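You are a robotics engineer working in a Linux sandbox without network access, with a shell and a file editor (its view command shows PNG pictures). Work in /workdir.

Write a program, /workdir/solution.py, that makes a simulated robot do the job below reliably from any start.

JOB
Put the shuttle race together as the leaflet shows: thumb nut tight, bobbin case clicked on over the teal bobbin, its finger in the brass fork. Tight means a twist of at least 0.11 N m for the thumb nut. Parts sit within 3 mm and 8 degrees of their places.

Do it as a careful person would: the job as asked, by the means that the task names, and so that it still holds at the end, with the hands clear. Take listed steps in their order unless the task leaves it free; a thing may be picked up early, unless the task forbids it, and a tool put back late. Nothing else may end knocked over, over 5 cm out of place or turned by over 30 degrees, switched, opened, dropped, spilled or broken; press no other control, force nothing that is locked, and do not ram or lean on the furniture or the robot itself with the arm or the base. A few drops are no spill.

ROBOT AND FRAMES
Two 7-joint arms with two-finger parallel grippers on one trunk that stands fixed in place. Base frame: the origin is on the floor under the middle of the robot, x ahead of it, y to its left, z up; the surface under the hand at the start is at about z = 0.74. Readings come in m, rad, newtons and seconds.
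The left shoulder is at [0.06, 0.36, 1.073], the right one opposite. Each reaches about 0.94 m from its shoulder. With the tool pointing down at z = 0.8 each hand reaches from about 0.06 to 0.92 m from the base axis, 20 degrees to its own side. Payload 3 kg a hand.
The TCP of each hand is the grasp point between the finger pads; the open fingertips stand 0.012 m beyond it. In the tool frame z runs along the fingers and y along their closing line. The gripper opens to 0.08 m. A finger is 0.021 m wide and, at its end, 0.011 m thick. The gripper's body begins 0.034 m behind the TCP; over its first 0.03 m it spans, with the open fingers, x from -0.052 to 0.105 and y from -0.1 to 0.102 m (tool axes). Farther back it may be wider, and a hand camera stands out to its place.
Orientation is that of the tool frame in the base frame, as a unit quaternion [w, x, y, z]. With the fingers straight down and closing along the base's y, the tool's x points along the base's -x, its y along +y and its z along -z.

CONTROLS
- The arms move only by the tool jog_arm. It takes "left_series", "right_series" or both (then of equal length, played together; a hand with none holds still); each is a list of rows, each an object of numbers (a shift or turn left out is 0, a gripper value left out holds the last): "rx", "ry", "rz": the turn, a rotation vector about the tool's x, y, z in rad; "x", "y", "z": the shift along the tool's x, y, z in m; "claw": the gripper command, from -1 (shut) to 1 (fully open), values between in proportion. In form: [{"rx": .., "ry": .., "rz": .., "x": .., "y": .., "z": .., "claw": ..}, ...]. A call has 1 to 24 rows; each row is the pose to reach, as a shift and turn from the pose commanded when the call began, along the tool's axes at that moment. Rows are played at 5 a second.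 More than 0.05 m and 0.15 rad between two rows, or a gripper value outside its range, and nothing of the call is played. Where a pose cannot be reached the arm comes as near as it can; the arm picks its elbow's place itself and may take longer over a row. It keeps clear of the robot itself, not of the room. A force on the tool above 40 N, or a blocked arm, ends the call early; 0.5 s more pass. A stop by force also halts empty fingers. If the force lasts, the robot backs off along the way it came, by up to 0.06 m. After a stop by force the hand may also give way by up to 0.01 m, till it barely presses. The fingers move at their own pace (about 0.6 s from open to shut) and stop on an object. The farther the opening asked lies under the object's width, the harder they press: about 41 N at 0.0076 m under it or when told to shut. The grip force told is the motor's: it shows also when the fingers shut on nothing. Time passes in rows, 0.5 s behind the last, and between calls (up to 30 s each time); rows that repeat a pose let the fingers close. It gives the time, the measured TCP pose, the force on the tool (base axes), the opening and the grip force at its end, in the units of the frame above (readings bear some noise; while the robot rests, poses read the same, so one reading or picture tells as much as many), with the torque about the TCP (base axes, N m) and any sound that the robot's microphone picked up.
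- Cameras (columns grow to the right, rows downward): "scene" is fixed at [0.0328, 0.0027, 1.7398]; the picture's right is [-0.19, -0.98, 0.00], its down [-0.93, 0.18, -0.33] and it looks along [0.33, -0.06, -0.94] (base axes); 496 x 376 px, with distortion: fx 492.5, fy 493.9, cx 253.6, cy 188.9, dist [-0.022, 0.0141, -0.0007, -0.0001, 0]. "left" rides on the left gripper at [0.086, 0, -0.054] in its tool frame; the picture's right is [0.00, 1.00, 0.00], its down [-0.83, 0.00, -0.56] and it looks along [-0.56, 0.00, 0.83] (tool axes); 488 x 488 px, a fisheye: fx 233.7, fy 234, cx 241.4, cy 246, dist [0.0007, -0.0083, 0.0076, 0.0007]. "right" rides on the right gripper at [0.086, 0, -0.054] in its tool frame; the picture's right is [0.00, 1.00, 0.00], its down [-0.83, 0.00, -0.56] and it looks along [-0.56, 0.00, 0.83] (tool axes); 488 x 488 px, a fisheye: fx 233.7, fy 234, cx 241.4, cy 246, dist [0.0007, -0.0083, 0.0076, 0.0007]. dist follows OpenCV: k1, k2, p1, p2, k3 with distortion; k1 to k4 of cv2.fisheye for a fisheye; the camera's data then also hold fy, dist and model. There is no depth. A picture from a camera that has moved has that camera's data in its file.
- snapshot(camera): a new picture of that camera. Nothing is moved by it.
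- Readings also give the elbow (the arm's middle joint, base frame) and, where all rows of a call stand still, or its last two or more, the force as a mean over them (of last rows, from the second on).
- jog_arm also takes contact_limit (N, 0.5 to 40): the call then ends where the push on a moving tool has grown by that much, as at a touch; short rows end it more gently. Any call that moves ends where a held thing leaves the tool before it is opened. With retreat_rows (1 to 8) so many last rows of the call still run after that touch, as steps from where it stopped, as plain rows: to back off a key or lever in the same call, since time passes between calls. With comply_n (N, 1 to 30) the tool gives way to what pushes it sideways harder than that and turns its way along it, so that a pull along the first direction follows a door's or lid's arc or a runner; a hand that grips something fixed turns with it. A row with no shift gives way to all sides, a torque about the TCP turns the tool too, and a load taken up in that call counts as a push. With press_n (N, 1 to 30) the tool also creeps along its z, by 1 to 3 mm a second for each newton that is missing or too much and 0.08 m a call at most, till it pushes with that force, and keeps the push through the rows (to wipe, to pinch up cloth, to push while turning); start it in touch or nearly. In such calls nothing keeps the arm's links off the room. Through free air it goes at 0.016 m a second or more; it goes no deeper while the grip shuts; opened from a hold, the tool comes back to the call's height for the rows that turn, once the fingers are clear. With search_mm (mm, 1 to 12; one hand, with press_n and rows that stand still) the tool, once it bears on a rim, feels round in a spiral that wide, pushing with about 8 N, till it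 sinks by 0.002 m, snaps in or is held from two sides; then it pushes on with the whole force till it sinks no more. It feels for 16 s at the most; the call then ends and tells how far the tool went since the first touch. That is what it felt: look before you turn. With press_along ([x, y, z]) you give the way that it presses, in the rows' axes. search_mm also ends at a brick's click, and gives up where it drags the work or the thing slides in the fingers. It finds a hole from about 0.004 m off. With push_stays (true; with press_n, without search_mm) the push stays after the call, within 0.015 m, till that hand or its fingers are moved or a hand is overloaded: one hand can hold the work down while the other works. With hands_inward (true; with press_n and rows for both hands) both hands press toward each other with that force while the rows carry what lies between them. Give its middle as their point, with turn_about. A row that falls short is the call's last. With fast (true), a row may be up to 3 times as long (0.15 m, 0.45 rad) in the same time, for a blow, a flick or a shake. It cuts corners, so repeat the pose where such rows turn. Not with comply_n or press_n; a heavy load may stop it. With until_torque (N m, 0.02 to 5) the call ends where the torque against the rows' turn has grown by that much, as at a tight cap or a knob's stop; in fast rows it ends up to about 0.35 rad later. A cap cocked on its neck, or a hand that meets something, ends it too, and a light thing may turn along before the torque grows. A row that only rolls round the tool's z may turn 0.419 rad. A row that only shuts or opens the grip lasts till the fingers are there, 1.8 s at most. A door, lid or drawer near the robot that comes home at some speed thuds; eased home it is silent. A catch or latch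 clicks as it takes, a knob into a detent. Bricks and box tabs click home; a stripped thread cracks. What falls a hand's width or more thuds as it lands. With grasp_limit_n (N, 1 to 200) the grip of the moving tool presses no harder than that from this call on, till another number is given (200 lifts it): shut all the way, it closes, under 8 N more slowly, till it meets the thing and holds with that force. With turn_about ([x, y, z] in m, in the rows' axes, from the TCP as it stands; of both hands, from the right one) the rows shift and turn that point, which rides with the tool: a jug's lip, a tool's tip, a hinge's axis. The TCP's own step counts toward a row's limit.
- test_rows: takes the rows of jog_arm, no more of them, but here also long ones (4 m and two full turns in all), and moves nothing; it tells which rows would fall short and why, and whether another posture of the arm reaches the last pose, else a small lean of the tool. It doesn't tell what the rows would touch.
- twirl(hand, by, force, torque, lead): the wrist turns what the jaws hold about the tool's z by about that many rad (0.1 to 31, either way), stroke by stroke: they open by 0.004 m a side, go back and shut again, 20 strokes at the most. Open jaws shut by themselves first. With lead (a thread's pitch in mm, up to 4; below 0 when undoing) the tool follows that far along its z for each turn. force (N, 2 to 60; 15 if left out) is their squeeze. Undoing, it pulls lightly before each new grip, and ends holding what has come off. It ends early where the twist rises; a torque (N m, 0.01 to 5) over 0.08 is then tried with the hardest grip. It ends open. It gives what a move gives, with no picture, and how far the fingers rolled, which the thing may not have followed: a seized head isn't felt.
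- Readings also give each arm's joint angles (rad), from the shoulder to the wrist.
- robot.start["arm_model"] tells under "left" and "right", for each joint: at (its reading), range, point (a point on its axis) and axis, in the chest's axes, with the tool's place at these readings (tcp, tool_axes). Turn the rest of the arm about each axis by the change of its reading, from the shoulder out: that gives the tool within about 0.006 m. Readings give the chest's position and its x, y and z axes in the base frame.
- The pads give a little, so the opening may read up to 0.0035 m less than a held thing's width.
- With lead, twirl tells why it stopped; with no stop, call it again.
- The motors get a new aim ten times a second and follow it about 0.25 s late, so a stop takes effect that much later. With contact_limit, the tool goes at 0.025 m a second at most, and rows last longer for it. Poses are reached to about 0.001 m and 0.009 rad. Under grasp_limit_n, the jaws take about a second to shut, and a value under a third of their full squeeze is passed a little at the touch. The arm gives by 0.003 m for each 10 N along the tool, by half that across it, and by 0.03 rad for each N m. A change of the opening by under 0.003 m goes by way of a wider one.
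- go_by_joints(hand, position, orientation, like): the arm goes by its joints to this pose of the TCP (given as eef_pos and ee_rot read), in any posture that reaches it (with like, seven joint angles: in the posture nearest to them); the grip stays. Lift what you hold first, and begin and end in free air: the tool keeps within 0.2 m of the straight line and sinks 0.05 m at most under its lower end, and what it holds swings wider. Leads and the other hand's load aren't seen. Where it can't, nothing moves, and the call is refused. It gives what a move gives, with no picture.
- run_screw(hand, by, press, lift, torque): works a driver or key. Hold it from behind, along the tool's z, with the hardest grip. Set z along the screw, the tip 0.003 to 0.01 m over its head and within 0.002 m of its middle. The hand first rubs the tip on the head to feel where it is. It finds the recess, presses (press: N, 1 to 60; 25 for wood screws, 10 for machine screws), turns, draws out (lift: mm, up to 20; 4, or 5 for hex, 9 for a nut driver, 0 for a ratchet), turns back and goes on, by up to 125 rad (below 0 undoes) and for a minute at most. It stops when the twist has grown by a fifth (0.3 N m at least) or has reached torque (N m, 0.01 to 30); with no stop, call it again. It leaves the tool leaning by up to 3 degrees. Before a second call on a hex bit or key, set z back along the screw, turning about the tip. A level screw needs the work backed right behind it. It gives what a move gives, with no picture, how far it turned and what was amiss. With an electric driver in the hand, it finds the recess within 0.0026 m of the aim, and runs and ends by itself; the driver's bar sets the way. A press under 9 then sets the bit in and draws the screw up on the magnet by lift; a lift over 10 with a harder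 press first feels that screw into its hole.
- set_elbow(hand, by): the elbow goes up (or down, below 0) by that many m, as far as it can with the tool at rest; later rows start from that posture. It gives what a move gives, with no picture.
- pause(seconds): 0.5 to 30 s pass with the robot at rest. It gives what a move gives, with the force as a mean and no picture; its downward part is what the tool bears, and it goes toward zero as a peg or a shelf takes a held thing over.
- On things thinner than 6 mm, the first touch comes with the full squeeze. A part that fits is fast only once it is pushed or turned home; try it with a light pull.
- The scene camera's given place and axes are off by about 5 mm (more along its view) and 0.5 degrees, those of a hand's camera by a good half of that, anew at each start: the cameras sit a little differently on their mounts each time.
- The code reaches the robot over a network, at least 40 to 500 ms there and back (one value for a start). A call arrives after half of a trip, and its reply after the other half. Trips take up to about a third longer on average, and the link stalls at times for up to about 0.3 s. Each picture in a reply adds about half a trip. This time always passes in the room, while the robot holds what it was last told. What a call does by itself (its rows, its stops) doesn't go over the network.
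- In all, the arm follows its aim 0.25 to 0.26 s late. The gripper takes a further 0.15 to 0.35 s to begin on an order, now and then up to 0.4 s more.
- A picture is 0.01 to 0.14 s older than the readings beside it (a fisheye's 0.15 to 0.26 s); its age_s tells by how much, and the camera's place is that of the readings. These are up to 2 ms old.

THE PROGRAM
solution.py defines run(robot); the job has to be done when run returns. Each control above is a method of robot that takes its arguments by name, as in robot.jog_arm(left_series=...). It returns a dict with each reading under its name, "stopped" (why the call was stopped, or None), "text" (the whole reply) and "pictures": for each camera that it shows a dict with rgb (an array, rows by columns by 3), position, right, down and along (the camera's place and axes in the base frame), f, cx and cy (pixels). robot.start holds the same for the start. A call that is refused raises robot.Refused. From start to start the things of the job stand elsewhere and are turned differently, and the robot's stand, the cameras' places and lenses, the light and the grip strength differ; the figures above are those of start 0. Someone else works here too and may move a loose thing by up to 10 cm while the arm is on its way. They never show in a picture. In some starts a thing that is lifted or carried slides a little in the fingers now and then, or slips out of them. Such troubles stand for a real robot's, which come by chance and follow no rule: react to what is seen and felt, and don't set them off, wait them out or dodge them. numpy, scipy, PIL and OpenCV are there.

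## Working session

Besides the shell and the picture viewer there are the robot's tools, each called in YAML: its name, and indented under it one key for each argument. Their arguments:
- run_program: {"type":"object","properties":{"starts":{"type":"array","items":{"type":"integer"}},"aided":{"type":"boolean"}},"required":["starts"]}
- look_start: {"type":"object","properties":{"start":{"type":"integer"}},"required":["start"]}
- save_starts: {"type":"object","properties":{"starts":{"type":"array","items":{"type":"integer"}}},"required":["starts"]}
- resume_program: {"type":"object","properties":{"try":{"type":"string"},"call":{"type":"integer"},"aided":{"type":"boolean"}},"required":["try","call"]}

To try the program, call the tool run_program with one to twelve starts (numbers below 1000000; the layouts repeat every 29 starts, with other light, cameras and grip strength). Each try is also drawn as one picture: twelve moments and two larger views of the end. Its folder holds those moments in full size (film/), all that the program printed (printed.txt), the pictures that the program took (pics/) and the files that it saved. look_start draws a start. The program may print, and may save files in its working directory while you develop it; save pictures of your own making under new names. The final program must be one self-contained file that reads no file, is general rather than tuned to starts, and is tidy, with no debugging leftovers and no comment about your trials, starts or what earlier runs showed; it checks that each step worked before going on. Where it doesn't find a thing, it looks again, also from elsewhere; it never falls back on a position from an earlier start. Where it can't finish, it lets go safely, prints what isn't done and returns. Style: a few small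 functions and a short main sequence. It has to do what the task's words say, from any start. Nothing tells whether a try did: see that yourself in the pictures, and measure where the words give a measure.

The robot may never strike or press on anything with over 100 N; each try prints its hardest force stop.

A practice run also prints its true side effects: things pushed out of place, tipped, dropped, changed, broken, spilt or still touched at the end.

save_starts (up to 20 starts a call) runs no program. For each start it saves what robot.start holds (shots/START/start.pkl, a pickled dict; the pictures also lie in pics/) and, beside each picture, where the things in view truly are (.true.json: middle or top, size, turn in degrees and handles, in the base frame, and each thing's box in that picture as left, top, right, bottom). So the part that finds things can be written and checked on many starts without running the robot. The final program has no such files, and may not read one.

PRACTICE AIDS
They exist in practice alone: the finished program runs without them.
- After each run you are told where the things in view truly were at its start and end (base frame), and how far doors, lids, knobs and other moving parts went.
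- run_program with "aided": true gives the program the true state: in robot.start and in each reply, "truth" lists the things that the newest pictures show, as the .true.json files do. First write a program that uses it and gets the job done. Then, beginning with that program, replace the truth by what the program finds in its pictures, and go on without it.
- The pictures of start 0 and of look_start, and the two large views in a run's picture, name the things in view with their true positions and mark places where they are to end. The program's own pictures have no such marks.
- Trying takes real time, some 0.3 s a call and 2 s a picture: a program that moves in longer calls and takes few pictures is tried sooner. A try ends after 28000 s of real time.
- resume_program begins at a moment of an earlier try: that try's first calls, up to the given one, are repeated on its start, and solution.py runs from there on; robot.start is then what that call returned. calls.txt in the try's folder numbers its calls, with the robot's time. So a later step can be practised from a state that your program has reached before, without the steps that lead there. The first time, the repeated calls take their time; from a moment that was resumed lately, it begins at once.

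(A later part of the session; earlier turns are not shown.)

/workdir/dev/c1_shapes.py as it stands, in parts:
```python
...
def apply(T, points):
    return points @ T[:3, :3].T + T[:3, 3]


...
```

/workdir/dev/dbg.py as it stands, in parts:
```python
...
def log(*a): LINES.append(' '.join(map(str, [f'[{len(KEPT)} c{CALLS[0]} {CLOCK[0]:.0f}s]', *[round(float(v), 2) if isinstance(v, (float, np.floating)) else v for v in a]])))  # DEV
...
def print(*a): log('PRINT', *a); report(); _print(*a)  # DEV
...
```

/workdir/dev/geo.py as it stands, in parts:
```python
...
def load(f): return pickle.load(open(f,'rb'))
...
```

```bash
cd /workdir && cat > dev/j.py <<'EOF'
import sys,glob,pickle,numpy as np
from scipy.spatial.transform import Rotation as R
np.set_printoptions(precision=2,suppress=True,linewidth=200)
M=pickle.load(open('runs/042_start0/arm.pkl','rb'))
def elbow(side,q):
    m=M[side]; p=np.array(m['point'][3]); 
    for j in (2,1,0):
        o=np.array(m['point'][j]); p=o+R.from_rotvec(np.array(m['axis'][j])*(q[j]-m['at'][j])).apply(p-o)
    return (p+[0,0,1.073])*1000
if __name__=='__main__':
  run=glob.glob('runs/'+sys.argv[1]+'*')[0]; last=None
  for f in sorted(glob.glob(run+'/v*.pkl'))[int(sys.argv[2]):int(sys.argv[3])]:
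    v=pickle.load(open(f,'rb')); q=np.array(v['joints'])
    lf=[t for k,t in v['truth'].items() if k=='leaflet']
    if last is None or abs(q-last).max()>0.15: print(f[-7:-4],v['side'][0],v['at'][:3,3].round(),q,elbow(v['side'],q).round(),lf and (lf[0]['centre'][:2],lf[0]['yaw']))
    last=q
EOF
python3 dev/j.py 044_start12 0 45; grep -n 'SHORT\|jog\|PRINT' runs/044_start12/log.txt | head -8 | cut -c1-250; python3 dev/j.py 044_start14 0 200;  grep -n 'SHORT\|jog\|PRINT' runs/044_start14/log.txt | head -8 | cut -c1-250
```

```text
001 l [ 607.  339. 1026.] [ 0.02  0.04  0.02  2.13 -0.    0.96  0.04] [ 157.  357. 1385.] ([0.923, 0.09], -89.0)
002 l [ 605.  109. 1026.] [ 0.25  0.2   0.19  1.93 -0.04  1.01  0.46] [ 194.  310. 1367.] ([0.923, 0.09], -89.0)
003 l [396. 110. 901.] [ 0.33 -0.02  0.29  2.56  0.15  0.74  0.5 ] [ 123.  314. 1390.] ([0.923, 0.09], -89.0)
004 l [395. 342. 902.] [ 0.05 -0.23 -0.    2.8   0.01  0.75  0.04] [  68.  360. 1400.] ([0.923, 0.09], -89.0)
005 r [ 607. -340. 1028.] [ 0.07  0.04 -0.03  2.13  0.    0.97  0.04] [ 156. -356. 1385.] ([0.923, 0.09], -89.0)
006 r [ 606. -110. 1025.] [ 0.29  0.2   0.15  1.93 -0.04  1.01  0.45] [ 194. -308. 1366.] ([0.923, 0.09], -89.0)
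007 r [ 394. -110.  903.] [ 0.37 -0.02  0.25  2.57  0.16  0.75  0.49] [ 121. -315. 1391.] ([0.923, 0.09], -89.0)
008 r [ 397. -339.  901.] [ 0.09 -0.22 -0.04  2.8   0.01  0.74  0.05] [  71. -362. 1399.] ([0.923, 0.09], -89.0)
009 r [670. 109. 819.] [ 0.65  1.03  0.02  1.11 -0.02  1.    1.57] [ 310. -170. 1164.] ([0.923, 0.09], -89.0)
010 r [530. 241. 820.] [ 0.59  1.08  0.5   1.14 -0.51  1.04 -0.99] [ 297. -152. 1159.] ([0.923, 0.09], -89.0)
011 r [504. 185. 821.] [ 0.38  0.93  0.64  1.52 -0.66  0.92 -1.75] [ 314. -207. 1209.] ([0.923, 0.09], -89.0)
012 r [578. 177. 820.] [ 0.4   1.04  0.59  1.26 -0.6   1.02 -1.73] [ 325. -197. 1173.] ([0.923, 0.09], -89.0)
013 l [513. 130. 822.] [ 0.52  0.34 -0.05  2.37  0.04  0.43 -2.09] [ 222.  271. 1343.] ([0.923, 0.09], -89.0)
014 l [567. 103. 821.] [ 0.69  0.48 -0.21  2.14  0.19  0.54 -1.31] [ 238.  235. 1316.] ([0.923, 0.09], -89.0)
015 l [644. 195. 820.] [ 0.84  0.65 -0.58  1.97  0.56  0.68  0.17] [ 258.  206. 1282.] ([0.923, 0.09], -89.0)
016 l [574. 172. 822.] [ 0.94  0.5  -0.56  2.2   0.51  0.56  0.09] [ 221.  213. 1316.] ([0.923, 0.09], -89.0)
017 r [ 768. -272.  810.] [-0.21  0.9   0.42  1.47 -0.43  0.86  0.31] [ 355. -387. 1211.] ([0.923, 0.09], -89.0)
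018 r [ 712. -274.  811.] [-0.28  0.75  0.45  1.76 -0.45  0.74  0.36] [ 330. -400. 1253.] ([0.923, 0.09], -89.0)
019 r [ 704. -283.  782.] [-0.32  0.81  0.47  1.77 -0.54  0.7   0.03] [ 336. -413. 1239.] ([0.923, 0.09], -89.0)
021 r [570. 178. 809.] [ 0.21  1.23  0.95  1.26 -1.    1.14 -2.58] [ 353. -229. 1135.] ([0.923, 0.09], -89.0)
023 r [ 722. -214.  812.] [-0.41  0.93  0.75  1.64 -0.78  0.89 -0.62] [ 348. -425. 1213.] ([0.923, 0.09], -89.0)
025 l [534. -18. 812.] [ 1.18  0.65 -0.51  1.97  0.52  0.65 -0.57] [ 192.  146. 1281.] ([0.923, 0.09], -89.0)
026 l [499.  23. 811.] [ 1.21  0.54 -0.52  2.17  0.51  0.56 -0.61] [ 178.  166. 1308.] ([0.923, 0.09], -89.0)
027 r [ 671. -264.  810.] [-2.26 -0.8   2.38  1.9   0.79  0.77 -0.72] [ 275. -190. 1251.] ([0.923, 0.09], -89.0)
028 r [ 622. -285.  810.] [-2.2  -0.7   2.34  2.09  0.81  0.69 -0.79] [ 253. -194. 1278.] ([0.923, 0.09], -89.0)
029 r [ 494. -229.  809.] [-1.91 -0.44  2.33  2.49  0.79  0.45 -0.79] [ 179. -204. 1334.] ([0.923, 0.09], -89.0)
030 r [ 447. -255.  812.] [-1.82 -0.33  2.24  2.66  0.76  0.37 -0.8 ] [ 160. -230. 1355.] ([0.923, 0.09], -89.0)
031 l [ 606.  340. 1024.] [ 1.22  0.13 -1.21  2.14  0.14  0.96 -0.07] [ 156.  321. 1383.] ([0.923, 0.09], -89.0)
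032 l [ 607.  110. 1030.] [ 1.35  0.34 -1.    1.92  0.33  1.06  0.21] [ 161.  231. 1356.] ([0.923, 0.09], -89.0)
033 l [394. 110. 899.] [ 1.6  -0.03 -0.99  2.57  0.11  0.73  0.53] [ 128.  321. 1390.] ([0.923, 0.09], -89.0)
034 l [397. 340. 904.] [ 1.05 -0.45 -1.09  2.77 -0.53  0.85  0.45] [  73.  486. 1374.] ([0.923, 0.09], -89.0)
035 r [ 604. -340. 1027.] [-1.1   0.09  1.16  2.14 -0.1   0.96  0.11] [ 155. -381. 1385.] ([0.923, 0.09], -89.0)
036 r [ 608. -110. 1026.] [-0.56  0.4   1.09  1.91 -0.41  1.07  0.7 ] [ 233. -382. 1349.] ([0.923, 0.09], -89.0)
037 r [ 395. -110.  902.] [-1.08  0.16  1.67  2.56 -0.09  0.74  0.67] [ 153. -359. 1386.] ([0.923, 0.09], -89.0)
038 r [ 395. -341.  903.] [-1.97  0.56  1.92  2.76 -0.68  0.92  0.56] [  74. -524. 1355.] ([0.923, 0.09], -89.0)
039 r [ 768. -270.  811.] [-0.46  1.04  0.78  1.45 -0.81  0.99  0.48] [ 357. -442. 1181.] ([0.923, 0.09], -89.0)
040 r [ 711. -274.  812.] [-0.58  0.92  0.81  1.73 -0.84  0.88  0.57] [ 332. -465. 1220.] ([0.923, 0.09], -89.0)
041 r [ 768. -274.  812.] [-0.45  1.03  0.76  1.45 -0.79  0.98  0.47] [ 357. -439. 1183.] ([0.923, 0.09], -89.0)
042 r [ 713. -275.  812.] [-0.56  0.9   0.79  1.72 -0.81  0.87  0.56] [ 332. -460. 1223.] ([0.923, 0.09], -89.0)
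043 r [ 767. -274.  810.] [-2.45 -1.04  2.38  1.45  0.8   0.98 -0.32] [ 329. -210. 1182.] ([0.923, 0.09], -89.0)
044 r [ 712. -273.  811.] [-2.31 -0.92  2.34  1.72  0.83  0.88 -0.38] [ 297. -190. 1220.] ([0.923, 0.09], -89.0)
045 l [532. -24. 809.] [ 1.23  0.68 -0.56  1.96  0.58  0.67 -0.6 ] [ 185.  136. 1275.] ([0.923, 0.09], -89.0)
28:[22 c92 193s]   jog stopped in row 24 (right hand): the arm was blocked; the commanded pose is now the measured one [-44.    20.84  31.5    0.11   0.07 -16.56] {}
29:[22 c92 193s] PRINT Looking again: stopped in row 24 (right hand): the arm was blocked; the commanded pose is now the measured one.
39:[38 c152 309s]   jog stopped in row 3 (right hand): the arm was blocked; the commanded pose is now the measured one [-23.9   67.3  285.8    0.46   9.87  -0.11] {}
40:[38 c152 309s] PRINT Looking again: stopped in row 3 (right hand): the arm was blocked; the commanded pose is now the measured one.
44:[40 c160 324s]   jog stopped in row 14 (right hand): the arm was blocked (forearm on something outside); the commanded pose is now  [-118.4    47.7   134.5     0.11   -0.34   -1.26] {}
45:[40 c160 324s] PRINT Looking again: stopped in row 14 (right hand): the arm was blocked (forearm on something outside); the commanded pose is now the measured one.
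49:[42 c168 339s]   jog stopped in row 14 (right hand): the arm was blocked (forearm on something outside); the commanded pose is now  [-112.8    47.    134.      0.46   -0.57   -1.72] {}
50:[42 c168 339s] PRINT Looking again: stopped in row 14 (right hand): the arm was blocked (forearm on something outside); the commanded pose is now the measured one.
001 l [ 607.  341. 1026.] [-0.24  0.05  0.27  2.13 -0.02  0.96  0.05] [ 157.  360. 1385.] ([0.664, 0.124], -83.0)
002 l [ 606.  109. 1026.] [ 0.03  0.22  0.43  1.93 -0.11  1.02  0.5 ] [ 201.  322. 1365.] ([0.664, 0.124], -83.0)
003 l [395. 112. 902.] [ 0.1  -0.02  0.52  2.57  0.16  0.75  0.49] [ 120.  313. 1391.] ([0.664, 0.124], -83.0)
004 l [397. 339. 904.] [-0.18 -0.24  0.26  2.79  0.1   0.75 -0.02] [  67.  340. 1399.] ([0.664, 0.124], -83.0)
005 r [ 605. -340. 1024.] [ 0.35  0.05 -0.31  2.14  0.02  0.96  0.02] [ 156. -352. 1385.] ([0.664, 0.124], -83.0)
006 r [ 606. -112. 1027.] [ 0.53  0.2  -0.11  1.93  0.03  1.01  0.41] [ 187. -296. 1367.] ([0.664, 0.124], -83.0)
007 r [ 395. -107.  905.] [ 0.62 -0.02  0.    2.56  0.14  0.75  0.51] [ 121. -316. 1391.] ([0.664, 0.124], -83.0)
008 r [ 394. -341.  898.] [ 0.38 -0.24 -0.35  2.81 -0.11  0.74  0.13] [  72. -386. 1398.] ([0.664, 0.124], -83.0)
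009 r [442. 286. 824.] [ 1.07  0.94 -0.05  1.26  0.05  0.94  1.53] [ 209.  -95. 1192.] ([0.664, 0.124], -83.0)
010 r [316. 368. 820.] [ 0.96  1.09  0.45  1.09 -0.46  1.05 -1.02] [ 211.  -81. 1152.] ([0.664, 0.124], -83.0)
011 r [336. 265. 820.] [ 0.55  0.92  0.74  1.62 -0.75  0.9  -2.63] [ 278. -163. 1215.] ([0.664, 0.124], -83.0)
012 r [373. 328. 822.] [ 0.7   1.11  0.7   1.19 -0.72  1.07 -2.75] [ 264. -119. 1156.] ([0.664, 0.124], -83.0)
013 l [350. 262. 820.] [ 0.54 -0.03 -0.23  3.   -0.05  0.17 -1.92] [ 129.  340. 1392.] ([0.664, 0.124], -83.0)
014 l [384. 258. 820.] [ 0.52  0.04 -0.21  2.9   0.04  0.21 -1.12] [ 148.  329. 1386.] ([0.664, 0.124], -83.0)
015 l [437. 368. 820.] [ 0.48  0.12 -0.45  2.79  0.21  0.25  0.34] [ 175.  340. 1378.] ([0.664, 0.124], -83.0)
016 l [373. 325. 819.] [ 0.55 -0.01 -0.45  2.98 -0.01  0.17  0.44] [ 139.  353. 1390.] ([0.664, 0.124], -83.0)
017 l [ 466. -121.  811.] [ 0.91  0.62 -0.04  1.9   0.04  0.62  0.36] [ 217.  164. 1282.] ([0.664, 0.124], -83.0)
018 l [419. -91. 811.] [ 0.93  0.51 -0.03  2.11  0.04  0.52  0.4 ] [ 196.  180. 1309.] ([0.664, 0.124], -83.0)
019 l [414. -95. 790.] [ 1.16  0.57 -0.23  2.1   0.25  0.49  1.29] [ 172.  149. 1295.] ([0.664, 0.124], -83.0)
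021 l [369. 330. 809.] [ 0.19  0.03 -0.1   2.98 -0.03  0.14 -1.48] [ 151.  351. 1387.] ([0.664, 0.124], -83.0)
024 l [297. 168. 814.] [ 0.49 -0.01  0.19  3.01 -0.    0.14 -1.25] [ 122.  309. 1390.] ([0.664, 0.124], -83.0)
025 l [331. 217. 809.] [ 0.39  0.02  0.09  3.   -0.04  0.13 -0.9 ] [ 139.  320. 1387.] ([0.664, 0.124], -83.0)
026 l [310. 238. 779.] [ 0.46  0.15  0.11  3.03  0.41 -0.04 -1.05] [ 171.  294. 1373.] ([0.664, 0.124], -83.0)
028 l [373. 330. 806.] [ 0.61  0.06 -0.45  2.97  0.23  0.12 -1.02] [ 157.  336. 1384.] ([0.664, 0.124], -83.0)
031 l [355. 131. 812.] [ 0.95  0.13 -0.26  2.79  0.15  0.22 -0.92] [ 147.  273. 1376.] ([0.664, 0.124], -83.0)
033 l [349. 222. 781.] [ 0.66  0.18 -0.1   2.92  0.42  0.05 -1.49] [ 174.  282. 1369.] ([0.664, 0.124], -83.0)
034 l [350. 221. 757.] [ 0.5   0.3   0.06  2.88  0.47 -0.04 -1.54] [ 208.  272. 1351.] ([0.664, 0.124], -83.0)
035 l [352. 328. 810.] [ 0.73 -0.   -0.62  3.03 -0.01  0.11  0.19] [ 141.  352. 1389.] ([0.664, 0.124], -83.0)
036 l [349. 325. 809.] [ 1.74  0.05 -1.48  3.03  0.44  0.11 -0.08] [ 137.  323. 1388.] ([0.664, 0.124], -83.0)
039 l [349. 329. 810.] [ 1.35  0.05 -1.02  3.03  0.71  0.03 -0.34] [ 141.  317. 1386.] ([0.664, 0.124], -83.0)
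040 l [351. 329. 810.] [ 1.22  0.16 -0.73  2.87  1.82  0.02 -1.32] [ 151.  274. 1375.] ([0.664, 0.124], -83.0)
041 l [353. 331. 811.] [ 1.2   0.1  -0.78  2.96  1.22  0.02 -0.82] [ 146.  298. 1382.] ([0.664, 0.124], -83.0)
042 l [352. 330. 813.] [ 1.7   0.06 -1.38  3.03  0.7   0.06 -0.39] [ 136.  315. 1388.] ([0.664, 0.124], -83.0)
043 l [444. 332. 811.] [ 1.47  0.54 -1.17  2.66  1.13  0.55 -0.72] [ 155.  178. 1327.] ([0.664, 0.124], -83.0)
044 l [389. 330. 812.] [ 1.65  0.43 -1.28  2.82  1.15  0.45 -0.72] [ 126.  202. 1351.] ([0.664, 0.124], -83.0)
045 l [ 448. -213.  813.] [ 1.44  0.87 -0.55  1.59  0.57  0.84 -2.06] [ 141.   81. 1222.] ([0.664, 0.124], -83.0)
047 l [ 509. -190.  787.] [ 1.48  1.1  -0.8   1.44  0.88  0.98 -0.39] [ 146.   59. 1165.] ([0.664, 0.124], -83.0)
049 l [374. 366. 815.] [ 1.66  0.4  -1.37  2.88  1.17  0.43 -0.8 ] [ 128.  214. 1357.] ([0.664, 0.124], -83.0)
050 l [443. 363. 811.] [ 1.35  0.48 -1.14  2.67  1.08  0.5  -0.83] [ 172.  203. 1337.] ([0.664, 0.124], -83.0)
051 l [387. 367. 811.] [ 1.52  0.36 -1.26  2.84  1.09  0.39 -0.84] [ 146.  229. 1360.] ([0.664, 0.124], -83.0)
052 l [377. 369. 812.] [ 1.67  0.58 -1.35  2.84  1.33  0.58  0.59] [ 121.  163. 1327.] ([0.664, 0.124], -83.0)
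053 l [380. 434. 813.] [ 1.43  0.58 -1.34  2.81  1.3   0.59  0.39] [ 166.  183. 1326.] ([0.664, 0.124], -83.0)
054 l [378. 377. 810.] [ 1.61  0.54 -1.32  2.84  1.3   0.55  0.4 ] [ 134.  178. 1334.] ([0.664, 0.124], -83.0)
055 l [346. -26. 811.] [ 2.06  0.66 -1.02  2.37  1.02  0.66  0.48] [  16.  125. 1296.] ([0.664, 0.124], -83.0)
057 l [284. -41. 782.] [ 2.02  0.58 -0.8   2.44  0.99  0.45 -0.21] [  16.  134. 1305.] ([0.664, 0.124], -83.0)
059 l [378. 330. 812.] [ 1.96 -0.1  -2.02  2.94 -0.52  0.19 -1.96] [ 155.  395. 1384.] ([0.664, 0.124], -83.0)
060 l [377. 330. 811.] [ 2.11 -0.08 -2.15  2.95 -0.47  0.16 -1.99] [ 156.  386. 1384.] ([0.664, 0.124], -83.0)
065 l [378. 331. 809.] [ 2.36 -0.08 -2.43  2.94 -0.68  0.13 -1.82] [ 161.  384. 1383.] ([0.664, 0.124], -83.0)
066 l [435.  70. 812.] [ 2.58 -0.75 -2.04  2.38 -1.14  0.74 -0.09] [ 304.  426. 1280.] ([0.664, 0.124], -83.0)
070 l [432.  70. 811.] [ 2.58 -0.75 -2.03  2.39 -1.14  0.74 -0.08] [ 305.  427. 1279.] ([0.664, 0.124], -83.0)
072 l [432. 131. 945.] [ 1.93 -0.62 -1.39  2.52 -0.8   0.93 -0.2 ] [ 196.  493. 1339.] ([0.664, 0.124], -83.0)
073 l [457. 164. 810.] [ 2.35 -0.65 -2.05  2.48 -1.1   0.65 -0.09] [ 267.  465. 1303.] ([0.664, 0.124], -83.0)
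074 l [442. 217. 811.] [ 2.19 -0.56 -2.02  2.59 -1.1   0.56 -0.  ] [ 235.  478. 1322.] ([0.664, 0.124], -83.0)
075 l [446. 230. 786.] [ 2.01 -0.96 -1.98  2.49 -1.13  0.81 -1.49] [ 246.  579. 1228.] ([0.664, 0.124], -83.0)
077 l [490. 168. 810.] [ 2.66 -0.47 -2.34  2.44 -0.76  0.49  1.54] [ 259.  398. 1329.] ([0.679, 0.13], -86.0)
079 l [441. 135. 785.] [ 2.5  -0.7  -2.14  2.46 -1.2   0.62  0.24] [ 292.  448. 1285.] ([0.679, 0.13], -86.0)
081 l [374. 334. 811.] [ 1.96 -0.1  -2.03  2.94 -0.55  0.19 -0.19] [ 154.  395. 1384.] ([0.679, 0.13], -86.0)
082 l [378. 332. 816.] [ 2.34 -0.03 -2.23  2.99  0.18  0.07 -0.74] [ 148.  357. 1388.] ([0.679, 0.13], -86.0)
083 l [376. 333. 817.] [ 2.34 -0.05 -2.1   2.98  0.76  0.02 -1.17] [ 150.  351. 1387.] ([0.679, 0.13], -86.0)
084 l [373. 333. 818.] [ 2.03 -0.11 -1.78  2.98  0.92 -0.05 -1.29] [ 155.  370. 1385.] ([0.679, 0.13], -86.0)
088 l [377. 332. 811.] [ 2.71 -0.04 -2.67  2.96 -0.16  0.15 -0.46] [ 154.  361. 1386.] ([0.679, 0.13], -86.0)
089 l [374. 334. 816.] [ 1.99 -0.11 -1.8   3.01  0.63 -0.05 -1.1 ] [ 155.  375. 1385.] ([0.679, 0.13], -86.0)
097 l [447.  64. 812.] [ 2.63 -0.73 -2.08  2.34 -1.08  0.72  0.04] [ 306.  414. 1282.] ([0.679, 0.13], -86.0)
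098 l [437. 118. 811.] [ 2.46 -0.67 -2.04  2.47 -1.11  0.66 -0.01] [ 281.  443. 1299.] ([0.679, 0.13], -86.0)
101 l [376. 334. 810.] [ 2.03 -0.11 -2.1   2.94 -0.56  0.17 -0.2 ] [ 157.  396. 1383.] ([0.679, 0.13], -86.0)
103 l [378. 332. 811.] [ 2.14 -0.08 -2.16  2.95 -0.37  0.17 -0.33] [ 155.  382. 1385.] ([0.679, 0.13], -86.0)
104 l [418. 281. 810.] [ 2.41 -0.21 -2.34  2.78 -0.61  0.26 -0.22] [ 190.  396. 1371.] ([0.679, 0.13], -86.0)
105 l [383. 324. 812.] [ 2.15 -0.09 -2.17  2.93 -0.44  0.18 -0.45] [ 158.  385. 1383.] ([0.679, 0.13], -86.0)
106 l [379. 333. 816.] [ 1.8  -0.1  -1.86  2.94 -0.5   0.2  -1.14] [ 150.  396. 1385.] ([0.679, 0.13], -86.0)
107 l [364. 268. 811.] [ 2.39 -0.07 -2.2   2.96 -0.34  0.15 -1.23] [ 156.  358. 1385.] ([0.679, 0.13], -86.0)
173:[65 c361 605s]   jog stopped in row 2 (left hand): the arm was blocked (arm near the robot's body); the commanded pose is now the m [ 1.85  0.4  -7.15  0.03 -0.54 -0.1 ] {'contact_limit': 3}
176:[65 c364 612s]   jog stopped in row 3 (left hand): the arm was blocked (arm near the robot's body); the commanded pose is now the m [ 1.16 -0.03 -5.09 -0.09 -0.21 -0.21] {}
177:[65 c364 612s] PRINT Looking again: stopped in row 3 (left hand): the arm was blocked (arm near the robot's body); the commanded pose is now the measured one.
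186:[69 c388 648s]   SHORT left [393.7 268.  818.7] -59.58 [ 1.78 -0.61 -1.8   2.77 -1.26  0.62 -0.97] : row 8 (row 8: the arm would meet the robot's body; short by 0.011 m and 0.052 rad)
187:[69 c389 649s]   jog  [-28.68  58.28  -5.91   0.14  -0.15 -18.55] {}
188:[69 c389 649s] PRINT Looking again: the hand did not get where it was sent.
189:[69 c390 652s]   jog stopped in row 9 (left hand): the held thing left the tool; the commanded pose is now the measured one [  0.87   0.06 -15.49  -0.26   0.23  -0.36] {}
277:[96 c547 875s] PRINT Looking again: the case does not go in.
```

View /workdir/runs/044_start12/film.png

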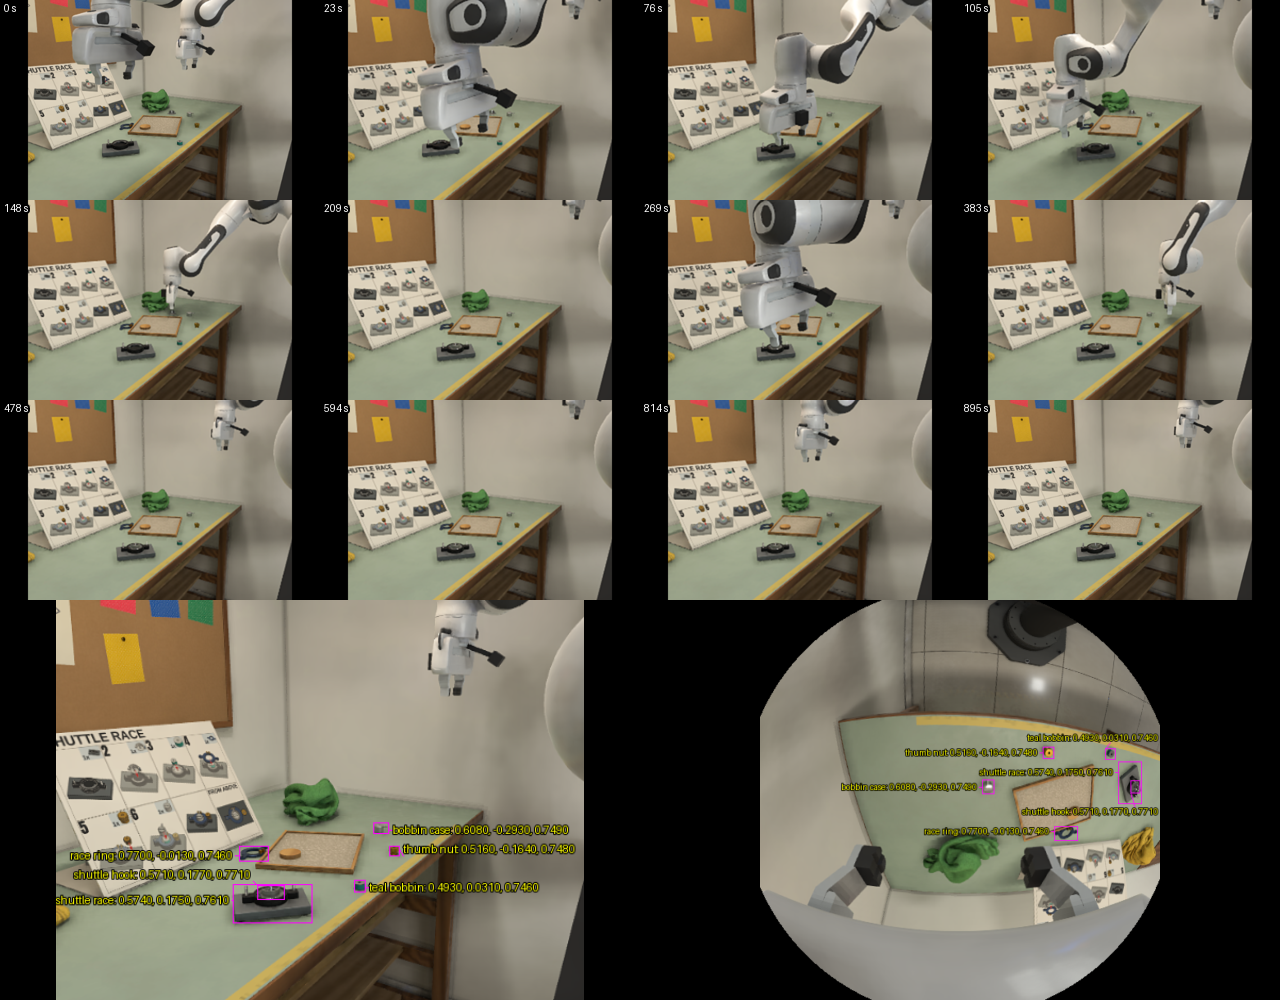

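```bash
cd /workdir && grep -v follow runs/044_start28/log.txt | grep -B8 -A12 -m1 'jog stopped' | cut -c1-250; python3 dev/j.py 044_start28 0 70 | tail -22; for s in 4 21; do grep -v 'follow\|ALT' runs/044_start$s/log.txt | grep -B3 -A7 'jog stopped' | cut -c1-200; done
```

```text
[44 c177 342s] inspect left nut [(0.22, 0), (0.2, 6), (0.2, 0), (0.18, 0), (0.18, 102)] [247.4 402.3  -0.   -0.    0.    0. ]
[46 c184 354s] inspect left nut [(0.62, 2), (0.61, 0), (0.61, 2), (0.61, 0), (0.6, 1)] [ 0.   0.2 -0.5 -0.   1.7  0. ]
[46 c184 354s] located nut [ 0.   0.2 -0.5 -0.   1.7  0. ]
[46 c184 354s] sits nut [  84.53  166.77  -32.97 -178.58    1.75] ('true', array([ 122.1,  167.2,    0. , -115. ]), 0)
[46 c184 354s] grip left nut [  0.    0.   15.5 -80. ] 19.4 cost 0.02 0 roll 3.04
[47 c187 360s] hover nut 0.54 [ 0.11 -0.39  0.15 -0.07 -0.05  0.  ]
[48 c193 369s] in hand nut 0.46 [ 0.69 -0.44 -1.32 -2.04 -2.62  0.  ] 19.2 [-0.3  0.1  0.9 -0.   1.6  0. ]
[48 c193 369s] gripped nut short 0.28 width 19.2 19.4 20.4
[48 c195 374s]   jog stopped in row 9 (left hand): the held thing left the tool; the commanded pose is now the measured one [-10.12 -26.99   0.83   0.15  -0.13   4.78] {}
[48 c195 374s] PRINT Looking again: stopped in row 9 (left hand): the held thing left the tool; the commanded pose is now the measured one.
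[48 c196 376s]   heard thud, thud
[50 c207 392s] inspect left nut [(0.02, 0), (-0.01, 2), (-0.01, 2), (-0.03, 178), (-0.03, 176)] [ 481.5 -116.1  739.5    0.     0.3    0. ]
[50 c207 392s] inspect left nut [(0.02, 0), (-0.01, 2), (-0.01, 2), (-0.03, 178), (-0.03, 176)] [ 481.5 -116.1  739.5    0.     0.3    0. ]
[53 c217 410s] inspect left nut [(0.27, 9), (0.27, 0), (0.25, 2), (0.24, 12), (0.24, 7)] [601.6 135.5 743.1   0.    9.2   0. ]
[53 c217 410s] inspect left nut [(0.28, 88), (0.27, 9), (0.27, 85), (0.27, 0), (0.25, 88)] [608.5 118.1 748.8  -0.   88.1   0. ]
[55 c225 423s] inspect left nut [(0.02, 0), (0.0, 6), (-0.0, 7), (-0.02, 179), (-0.02, 175)] [ 337.2 -163.4  740.     0.     0.     0. ]
[55 c225 423s] inspect left nut [(0.02, 0), (0.0, 6), (-0.0, 7), (-0.02, 179), (-0.02, 175)] [ 337.2 -163.4  740.     0.     0.     0. ]
[57 c232 437s] inspect left nut [(0.31, 0), (0.3, 5), (0.3, 10), (0.25, 0), (0.25, 14)] [602.9 135.3 740.    0.    0.    0. ]
[57 c232 437s] inspect left nut [(0.32, 97), (0.32, 98), (0.31, 0), (0.3, 5), (0.3, 10)] [608.3 117.  749.8  -0.   96.6   0. ]
[59 c240 455s] inspect left nut [(0.23, 0), (0.22, 7), (0.22, 6), (0.21, 0), (0.21, 6)] [587.1 281.9 740.    0.    0.    0. ]
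[59 c240 455s] inspect left nut [(0.26, 93), (0.23, 0), (0.22, 7), (0.22, 89), (0.22, 6)] [587.9 256.6 761.7  -0.   93.2   0. ]
047 l [348. 139. 779.] [ 0.64  0.24  0.01  2.78  0.03  0.15 -0.76] [ 183.  266. 1361.] ([0.709, 0.088], -92.0)
049 l [505. 121. 812.] [ 0.49  0.36  0.    2.37  0.01  0.41 -0.85] [ 227.  271. 1340.] ([0.709, 0.088], -92.0)
051 l [490. 188. 947.] [ 0.47 -0.06 -0.09  2.5  -0.    0.71 -0.79] [ 119.  338. 1393.] ([0.709, 0.088], -92.0)
052 l [588. 363. 835.] [ 0.13  0.35 -0.13  2.3   0.09  0.49 -2.15] [ 246.  346. 1341.] ([0.709, 0.088], -92.0)
053 l [629. 423. 901.] [ 0.28  0.33 -0.4   2.13  0.2   0.71  0.12] [ 237.  342. 1347.] ([0.709, 0.088], -92.0)
054 l [405. 115. 811.] [ 0.72  0.22 -0.09  2.64  0.07  0.28  0.17] [ 177.  267. 1363.] ([0.709, 0.088], -92.0)
055 l [355. 137. 810.] [ 0.75  0.13 -0.09  2.81  0.06  0.21  0.21] [ 154.  282. 1376.] ([0.709, 0.088], -92.0)
056 l [581. 382. 835.] [ 0.07  0.34 -0.11  2.32  0.07  0.48 -2.13] [ 243.  355. 1344.] ([0.709, 0.088], -92.0)
057 l [619. 443. 902.] [ 0.18  0.3  -0.34  2.16  0.15  0.69 -0.02] [ 231.  356. 1351.] ([0.709, 0.088], -92.0)
058 l [546. 532. 862.] [-0.13  0.27 -0.2   2.34  0.11  0.54 -2.92] [ 218.  397. 1357.] ([0.709, 0.088], -92.0)
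059 l [609. 570. 900.] [ 0.07  0.38 -0.44  2.07  0.24  0.74 -0.59] [ 249.  383. 1338.] ([0.709, 0.088], -92.0)
060 l [ 605.  340. 1027.] [ 0.37  0.04 -0.33  2.14  0.02  0.96  0.03] [ 155.  352. 1385.] ([0.709, 0.088], -92.0)
061 l [ 606.  109. 1025.] [ 0.55  0.2  -0.13  1.93  0.03  1.01  0.41] [ 188.  294. 1366.] ([0.709, 0.088], -92.0)
062 l [397. 111. 901.] [ 0.63 -0.02 -0.02  2.56  0.15  0.74  0.49] [ 123.  316. 1390.] ([0.709, 0.088], -92.0)
063 l [394. 342. 902.] [ 0.38 -0.25 -0.36  2.81 -0.12  0.75  0.14] [  68.  388. 1398.] ([0.709, 0.088], -92.0)
064 r [ 608. -339. 1024.] [-0.34  0.05  0.38  2.13 -0.03  0.96  0.06] [ 158. -362. 1384.] ([0.709, 0.088], -92.0)
065 r [ 608. -110. 1026.] [-0.06  0.23  0.52  1.92 -0.13  1.02  0.52] [ 205. -328. 1364.] ([0.709, 0.088], -92.0)
066 r [ 395. -110.  900.] [ 0.01 -0.02  0.6   2.56  0.16  0.74  0.49] [ 121. -312. 1390.] ([0.709, 0.088], -92.0)
067 r [ 397. -340.  901.] [-0.27 -0.24  0.35  2.79  0.13  0.74 -0.04] [  69. -333. 1398.] ([0.709, 0.088], -92.0)
068 l [587. 361. 835.] [ 0.62  0.43 -0.58  2.29  0.46  0.54 -2.4 ] [ 244.  285. 1332.] ([0.709, 0.088], -92.0)
069 l [630. 420. 901.] [ 0.85  0.55 -0.99  2.09  0.63  0.84 -0.16] [ 247.  252. 1318.] ([0.709, 0.088], -92.0)
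070 l [593. 378. 837.] [ 0.61  0.44 -0.61  2.26  0.48  0.56 -2.23] [ 248.  287. 1330.] ([0.709, 0.088], -92.0)
[19 c72 163s] hover hook 0.44 [-0.56 -0.67  0.24 -0.01  0.17 -3.46]
[20 c78 173s] in hand hook 0.42 [ 1.31  0.58 -0.64  0.19 -0.01  3.76] 16.5 [ 0.1 -0.3  0.6 -2.6  0.2  0. ]
[20 c78 173s] gripped hook short 0.0 width 16.5 17.4 15.1
[20 c80 178s]   jog stopped in row 12 (left hand): the held thing left the tool; the commanded pose is now the measured one [-139.58 -243.54    0.43    0.29   -0.44  111.63] {}
[20 c80 178s] PRINT Looking again: stopped in row 12 (left hand): the held thing left the tool; the commanded pose is now the measured one.
[22 c89 190s] inspect left hook [(0.08, 0), (0.08, 1), (0.05, 2), (0.03, 178), (0.02, 175)] [10.4 62.5 43.9 22.   0.4  0. ]
[22 c89 190s] inspect left hook [(0.12, 116), (0.08, 0), (0.08, 1), (0.06, 118), (0.05, 2)] [ 10.3  28.1  28.2 -29.7 115.6   0. ]
[25 c99 205s] inspect left hook [(0.49, 1), (0.49, 0), (0.47, 0), (0.47, 0), (0.45, 3)] [-0.6  0.2  0.7  0.4  1.1  0. ]
[25 c99 205s] located hook [-0.5  0.3  0.8  1.7  0.7  0. ]
[25 c99 205s] sits hook [  11.28  434.04  -15.23 -165.3     0.69] ('true', array([  11.2,  434.3,    6. , -167. ]), 0)
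[25 c99 205s] grip left hook [  0.    6.1  18.5 180. ] 17.4 cost 0.37 0.18 roll -73.52
[26 c102 211s] hover hook 0.47 [ 0.19  0.03  0.11 -0.24 -0.03 -1.69]
[27 c108 222s] in hand hook 0.44 [ 0.58  0.49 -0.29  0.09  0.43  2.41] 16.5 [ 0.  -0.1  1.1 -0.7  0.4  0. ]
[27 c108 222s] gripped hook short 0.78 width 16.5 17.4 14.7
[27 c110 226s]   jog stopped in row 8 (left hand): the held thing left the tool; the commanded pose is now the measured one [  11.65 -334.59   -1.18    0.97   -0.15  131.45] {}
[27 c110 226s] PRINT Looking again: stopped in row 8 (left hand): the held thing left the tool; the commanded pose is now the measured one.
[29 c120 240s] inspect left hook [(0.09, 1), (0.08, 179), (0.07, 1), (0.05, 5), (0.04, 172)] [16.1 88.9 45.5 31.1  0.7  0. ]
[29 c120 240s] inspect left hook [(0.09, 1), (0.08, 179), (0.07, 1), (0.05, 5), (0.04, 172)] [16.1 88.9 45.5 31.1  0.7  0. ]
[32 c131 256s] inspect left hook [(0.49, 0), (0.48, 0), (0.46, 0), (0.46, 0), (0.45, 1)] [-0.2 -0.1 -0.8 -0.6  0.   0. ]
[32 c131 256s] located hook [-0.2 -0.1 -0.8 -0.8  0.   0. ]
[32 c131 256s] sits hook [  12.74  434.53  -16.8  -165.78    0.  ] ('true', array([  13.1,  434.5,    6. , -165. ]), 0)
[32 c131 256s] grip left hook [  0.    6.1  18.5 180. ] 17.4 cost 0.37 0.18 roll -73.85
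[61 c340 630s] hover case 0.45 [ 0.09 -0.31  0.04  0.04  0.18 -0.82]
[62 c346 639s] in hand case 0.4 [ 0.4   0.36 -0.67  0.72 -0.44 -0.91] 24.1 [-0.3 -0.   1.2  6.7  0.7  1. ]
[62 c346 639s] gripped case short 0.1 width 24.1 24.6 10.4
[62 c348 645s]   jog stopped in row 12 (right hand): the held thing left the tool; the commanded pose is now the measured one [95.33 -1.06 -8.25 -0.42  0.38 26.29] {}
[62 c348 645s] PRINT Looking again: stopped in row 12 (right hand): the held thing left the tool; the commanded pose is now the measured one.
[64 c358 663s] inspect left case [(0.08, 1), (0.08, 20), (0.06, 1), (0.06, 176), (0.03, 163)] [  0.3 101.7  16.1  41.2   0.5   0. ]
[64 c358 663s] inspect left case [(0.08, 1), (0.08, 20), (0.06, 1), (0.06, 176), (0.03, 163)] [  0.3 101.7  16.1  41.2   0.5   0. ]
[67 c369 679s] inspect left case [(0.42, 1), (0.41, 2), (0.4, 0), (0.4, 0), (0.4, 1)] [0.  0.2 0.2 0.4 1.1 0. ]
[67 c369 679s] inspect left case [(0.42, 1), (0.41, 2), (0.4, 0), (0.4, 0), (0.4, 1)] [0.  0.2 0.2 0.4 1.1 0. ]
[67 c369 679s] located case [-0.1  0.1 -0.  -0.6  1.1  0. ]
[67 c369 679s] sits case [242.21 285.24 -17.73 -54.42   1.1 ] ('true', array([242.8, 284.2,   6. , -54. ]), 0)
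```

```bash
cd /workdir && cat > dev/alt.py <<'EOF'
import sys,glob,re,numpy as np
np.set_printoptions(precision=2,suppress=True,linewidth=200)
D={}
for p in sys.argv[1:]:
  for f in sorted(glob.glob(f'runs/{p}*/log.txt')):
    g=0
    for l in open(f):
        if ' gripped ' in l: g+=1
        if 'ALT' in l:
            w=l.split('ALT')[1].split(); D.setdefault(w[0],[]).append((f+str(g),np.array(w[1:],float)))
for n,rows in D.items():
    R=np.array([r for _,r in rows]); keys=[k for k,_ in rows]
    X=R[:,11:13]; Y=X[:,::-1]*[1,-1]*1
    print(n,len(R),'pecks',len(set(keys)),'grips','success',(R[:,13]<1.3).sum())
    for i,nm in enumerate(('gripped','seen','diff')):
        e=R[:,3*i:3*i+2]-R[:,9:11]; E=np.c_[(e*X).sum(1),(e*Y).sum(1),R[:,3*i+2]]
        G=np.array([E[[k==u for k in keys]].mean(0) for u in sorted(set(keys))])
        print('  ',nm,'mean',G.mean(0),'sd',G.std(0),'all rms',np.sqrt((E**2).mean(0)))
EOF
python3 dev/alt.py 043 044; grep -h ' insert ' runs/044_start{14,2}/log.txt | cut -c1-170
```

```text
hook 28 pecks 10 grips success 10
   gripped mean [-0.02  0.07  1.83] sd [0.91 0.52 2.6 ] all rms [1.42 0.54 6.48]
   seen mean [0.31 0.21 1.02] sd [0.55 0.29 1.41] all rms [1.16 0.39 3.8 ]
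   diff mean [0.07 0.04 0.2 ] sd [0.6  0.49 1.38] all rms [1.1  0.52 3.1 ]
bobbin 10 pecks 9 grips success 9
   gripped mean [-0.    0.01  0.01] sd [0.43 0.42 0.49] all rms [0.42 0.47 0.49]
   seen mean [-1.01  0.03 -0.34] sd [0.42 0.4  0.34] all rms [1.09 0.43 0.49]
   diff mean [-0.13  0.08 -0.22] sd [0.53 0.48 0.53] all rms [0.52 0.53 0.56]
ring 16 pecks 7 grips success 7
   gripped mean [-0.07  0.03  0.53] sd [0.5  0.42 0.9 ] all rms [0.66 0.8  2.16]
   seen mean [0.17 0.18 0.49] sd [0.3  0.36 0.35] all rms [0.44 0.58 0.76]
   diff mean [ 0.05 -0.    0.22] sd [0.38 0.49 0.41] all rms [0.5  0.61 0.58]
nut 11 pecks 6 grips success 6
   gripped mean [ 0.04  0.17 -0.08] sd [0.42 0.35 0.59] all rms [0.51 0.53 0.6 ]
   seen mean [0.2  0.22 0.49] sd [0.42 0.28 0.38] all rms [0.64 0.42 0.87]
   diff mean [-0.04  0.22 -0.39] sd [0.43 0.36 0.5 ] all rms [0.53 0.53 0.63]
case 37 pecks 8 grips success 6
   gripped mean [-0.4   0.3   1.15] sd [1.15 0.47 2.02] all rms [2.01 0.51 4.24]
   seen mean [-0.22  0.3   1.23] sd [1.16 0.33 0.35] all rms [2.07 0.45 1.86]
   diff mean [-0.36  0.27  0.43] sd [1.24 0.43 0.65] all rms [2.3  0.47 1.48]
[21 c82 162s] insert left hook [0. 0.] above 0.0 base [ 0.14  0.27 22.68  0.22] tips 28.0 ('true', array([-0.7,  0.3, 22. , -1. ]), 1)
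[28 c115 207s] insert left bobbin [0. 0.] above 0.0 base [  0.22  -0.01  33.8  -80.09] tips 37.0 ('true', array([  0.,   0.,  34., -14.]), 0)
[35 c147 258s] insert left ring [0. 0.] above 9.92 base [ 0.03  1.39 37.92 -0.09] tips 42.6 ('true', array([-0.9,  1.1, 37. ,  0. ]), 0)
[36 c153 266s] insert left ring [-0.07  0.06] above 14.12 base [ 0.23  0.44 42.12 -0.12] tips 46.9 ('true', array([ 0.1,  1. , 41. ,  1. ]), 0)
[37 c159 275s] insert left ring [ 0.02 -0.18] above 7.91 base [ 0.56  0.49 35.91  0.06] tips 40.7 ('true', array([ 0.1,  1. , 35. ,  0. ]), 0)
[38 c165 285s] insert left ring [0.16 0.21] above 4.22 base [ 0.43  0.04 32.22  0.23] tips 37.4 ('true', array([ 0.,  0., 32.,  0.]), 1)
[39 c172 296s] insert left ring [-0.35 -0.06] above 6.17 base [ 0.21  0.77 34.17 -0.29] tips 38.5 ('true', array([ 1., -0., 33.,  1.]), 5)
[40 c178 304s] insert left ring [ 0.38 -0.24] above 13.02 base [ 1.2  -0.82 41.02  0.19] tips 46.5 ('true', array([ 1., -0., 41.,  0.]), 0)
[41 c184 311s] insert left ring [-0.14  0.52] above 13.12 base [ 0.94  1.32 41.12 -0.05] tips 48.5 ('true', array([ 1.,  2., 41.,  1.]), 2)
[42 c190 322s] insert left ring [-0.29 -0.56] above -0.07 base [ 0.02 -0.54 27.93 -0.15] tips 33.3 ('true', array([ 0.,  0., 28.,  0.]), 0)
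[49 c223 376s] insert left nut [0. 0.] above -0.94 base [ 37.2   -0.47  37.56 -40.15] tips 50.0 ('true', array([ 37. ,  -0.3,  38. , 102. ]), 0)
[59 c325 558s] insert left case [0. 0.] above 5.2 base [-0.22  0.75 37.27  0.06] tips 44.8 ('true', array([ 0.2,  1.2, 36. , -0. ]), 2)
[60 c331 566s] insert left case [-0.07  0.06] above 5.2 base [ 0.62 -0.03 37.26 -0.37] tips 44.8 ('true', array([ 1.1,  1.2, 36. , -1. ]), 2)
[61 c338 576s] insert left case [ 0.02 -0.18] above 5.0 base [ 0.27  0.28 37.06  0.15] tips 44.6 ('true', array([ 0.2,  1.2, 36. , -0. ]), 3)
[62 c345 584s] insert left case [0.16 0.21] above 4.5 base [ 0.44  0.18 36.57  0.05] tips 44.1 ('true', array([ 0.2,  1.2, 36. , -0. ]), 3)
[63 c351 592s] insert left case [-0.35 -0.06] above 4.2 base [ 0.3  -0.35 36.27  0.  ] tips 43.8 ('true', array([ 0.2,  0.2, 36. , -0. ]), 3)
[64 c357 601s] insert left case [ 0.38 -0.24] above 4.4 base [ 1.23 -0.33 37.3  -0.08] tips 44.0 ('true', array([ 1.2,  0.2, 36. , -0. ]), 2)
[65 c363 610s] insert left case [-0.14  0.52] above 4.1 base [-0.    0.2  37.14  0.1 ] tips 43.7 ('true', array([ 0.2,  1.2, 36. , -0. ]), 4)
[81 c448 744s] insert left case [0. 0.] above 9.6 base [-1.   -2.25 35.13 -0.15] tips 49.2 ('true', array([ 0.8, -0.8, 34. , -4. ]), 5)
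[82 c454 753s] insert left case [-0.07  0.06] above 10.3 base [-1.05 -0.74 35.29  0.04] tips 49.9 ('true', array([ 1. ,  1.2, 35. , -2. ]), 5)
[83 c460 762s] insert left case [ 0.02 -0.18] above 10.1 base [-0.25 -0.83 35.17  0.33] tips 49.7 ('true', array([ 2.2,  2.1, 35. , -1. ]), 5)
[84 c466 769s] insert left case [0.16 0.21] above 10.3 base [ 0.43  0.1  35.57 -0.02] tips 49.9 ('true', array([ 3.2,  4.1, 36. , -1. ]), 5)
[85 c473 778s] insert left case [-0.35 -0.06] above 10.2 base [-0.45 -0.18 35.34 -0.14] tips 49.8 ('true', array([ 2.2,  3.1, 35. , -1. ]), 6)
[86 c479 786s] insert left case [ 0.38 -0.24] above 10.1 base [ 1.03 -0.38 35.38  0.09] tips 49.7 ('true', array([ 3.3,  3.1, 35. , -0. ]), 5)
[87 c486 794s] insert left case [-0.14  0.52] above 11.4 base [ 0.19 -0.29 42.7   0.08] tips 51.0 ('true', array([ 1.7,  1.1, 35. , -5. ]), 12)
[88 c493 803s] insert left case [-0.29 -0.56] above 9.8 base [ 0.81 -0.65 35.32  0.22] tips 49.4 ('true', array([ 3. ,  2.1, 36. , -3. ]), 4)
[89 c500 813s] insert left case [0.68 0.25] above 10.1 base [ 0.11 -0.38 35.79 -0.1 ] tips 49.7 ('true', array([ 2.3,  3.1, 35. , -0. ]), 5)
[90 c506 821s] insert left case [-0.75  0.31] above 9.49 base [-0.08 -0.32 35.15  0.1 ] tips 49.09 ('true', array([ 1.2,  2.2, 35. , -1. ]), 6)
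[91 c513 831s] insert left case [ 0.38 -0.82] above 9.69 base [ 0.85 -1.01 35.08  0.1 ] tips 49.29 ('true', array([ 3. ,  1.1, 35. , -2. ]), 6)
[92 c520 840s] insert left case [0.3  0.94] above 9.19 base [ 1.17  0.09 35.03 -0.21] tips 48.79 ('true', array([ 3.1,  3.1, 35. , -2. ]), 6)
[93 c526 848s] insert left case [-0.93 -0.54] above 9.19 base [-0.44 -0.94 35.22  0.16] tips 48.79 ('true', array([ 1.1,  2.2, 35. , -2. ]), 7)
[94 c533 857s] insert left case [ 1.14 -0.25] above 8.99 base [ 1.43 -1.52 35.11 -0.13] tips 48.59 ('true', array([ 3.9,  1.1, 36. , -3. ]), 5)
[95 c540 867s] insert left case [-0.73  1.03] above 8.79 base [ 0.46  0.63 34.97  0.02] tips 48.39 ('true', array([ 2.9,  3.1, 35. , -4. ]), 6)
[96 c547 875s] insert left case [-0.17 -1.34] above 10.69 base [-0.34 -0.71 37.33 -0.26] tips 50.29 ('true', array([  1.2,   1.2,  35. , -10. ]), 5)
[101 c574 917s] insert left case [0. 0.] above 4.59 base [-1.78 -1.38 35.72 -0.21] tips 44.19 ('true', array([-0.9, -0.8, 35. , -1. ]), 1)
[102 c581 926s] insert left case [-0.07  0.06] above 3.89 base [-1.02 -0.5  35.01 -0.11] tips 43.49 ('true', array([-1. , -0.8, 33. , -2. ]), 3)
[103 c587 936s] insert left case [ 0.02 -0.18] above -2.31 base [-0.4  -1.39 29.11 -0.02] tips 37.29 ('true', array([ 0.1, -0.8, 28. , -1. ]), 2)
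[24 c92 163s] insert left hook [0. 0.] above 3.58 base [ 0.18  0.27 25.58 -0.11] tips 34.3 ('true', array([-0.1, -0.6, 27. , -0. ]), 1)
[25 c98 171s] insert left hook [-0.07  0.06] above 3.56 base [ 0.24  0.32 25.56 -0.24] tips 34.2 ('true', array([-0.1, -0.6, 27. , -0. ]), 1)
[26 c104 179s] insert left hook [ 0.02 -0.18] above -0.94 base [ 0.64  0.02 21.06 -0.05] tips 29.6 ('true', array([-0.2, -0.6, 22. , -1. ]), 0)
[38 c155 254s] insert right bobbin [0. 0.] above 0.0 base [  -0.19   -0.56   33.3  -139.74] tips 37.0 ('true', array([  0.3,  -0.9,  34. , -22. ]), 3)
[45 c187 310s] insert right ring [0. 0.] above 0.09 base [ 0.12 -0.07 28.09  0.21] tips 33.2 ('true', array([ 0.3, -0.9, 28. ,  1. ]), 0)
[52 c221 361s] insert right nut [0. 0.] above -1.2 base [  37.42    0.12   37.3  -160.01] tips 40.4 ('true', array([  37.,    0.,   38., -132.]), 0)
[69 c352 595s] insert right case [0. 0.] above 6.1 base [-0.89 -0.74 34.4  -0.05] tips 45.7 ('true', array([-2.1, -0.1, 34. , -1. ]), 4)
[70 c358 604s] insert right case [-0.07  0.06] above 2.1 base [-0.94 -0.13 30.23 -0.12] tips 41.7 ('true', array([-1.1,  0.2, 31. , -1. ]), 1)
[71 c364 614s] insert right case [ 0.02 -0.18] above -2.0 base [ 0.06 -0.25 25.83  0.01] tips 37.6 ('true', array([ 0.2,  0.5, 27. ,  3. ]), 1)
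```

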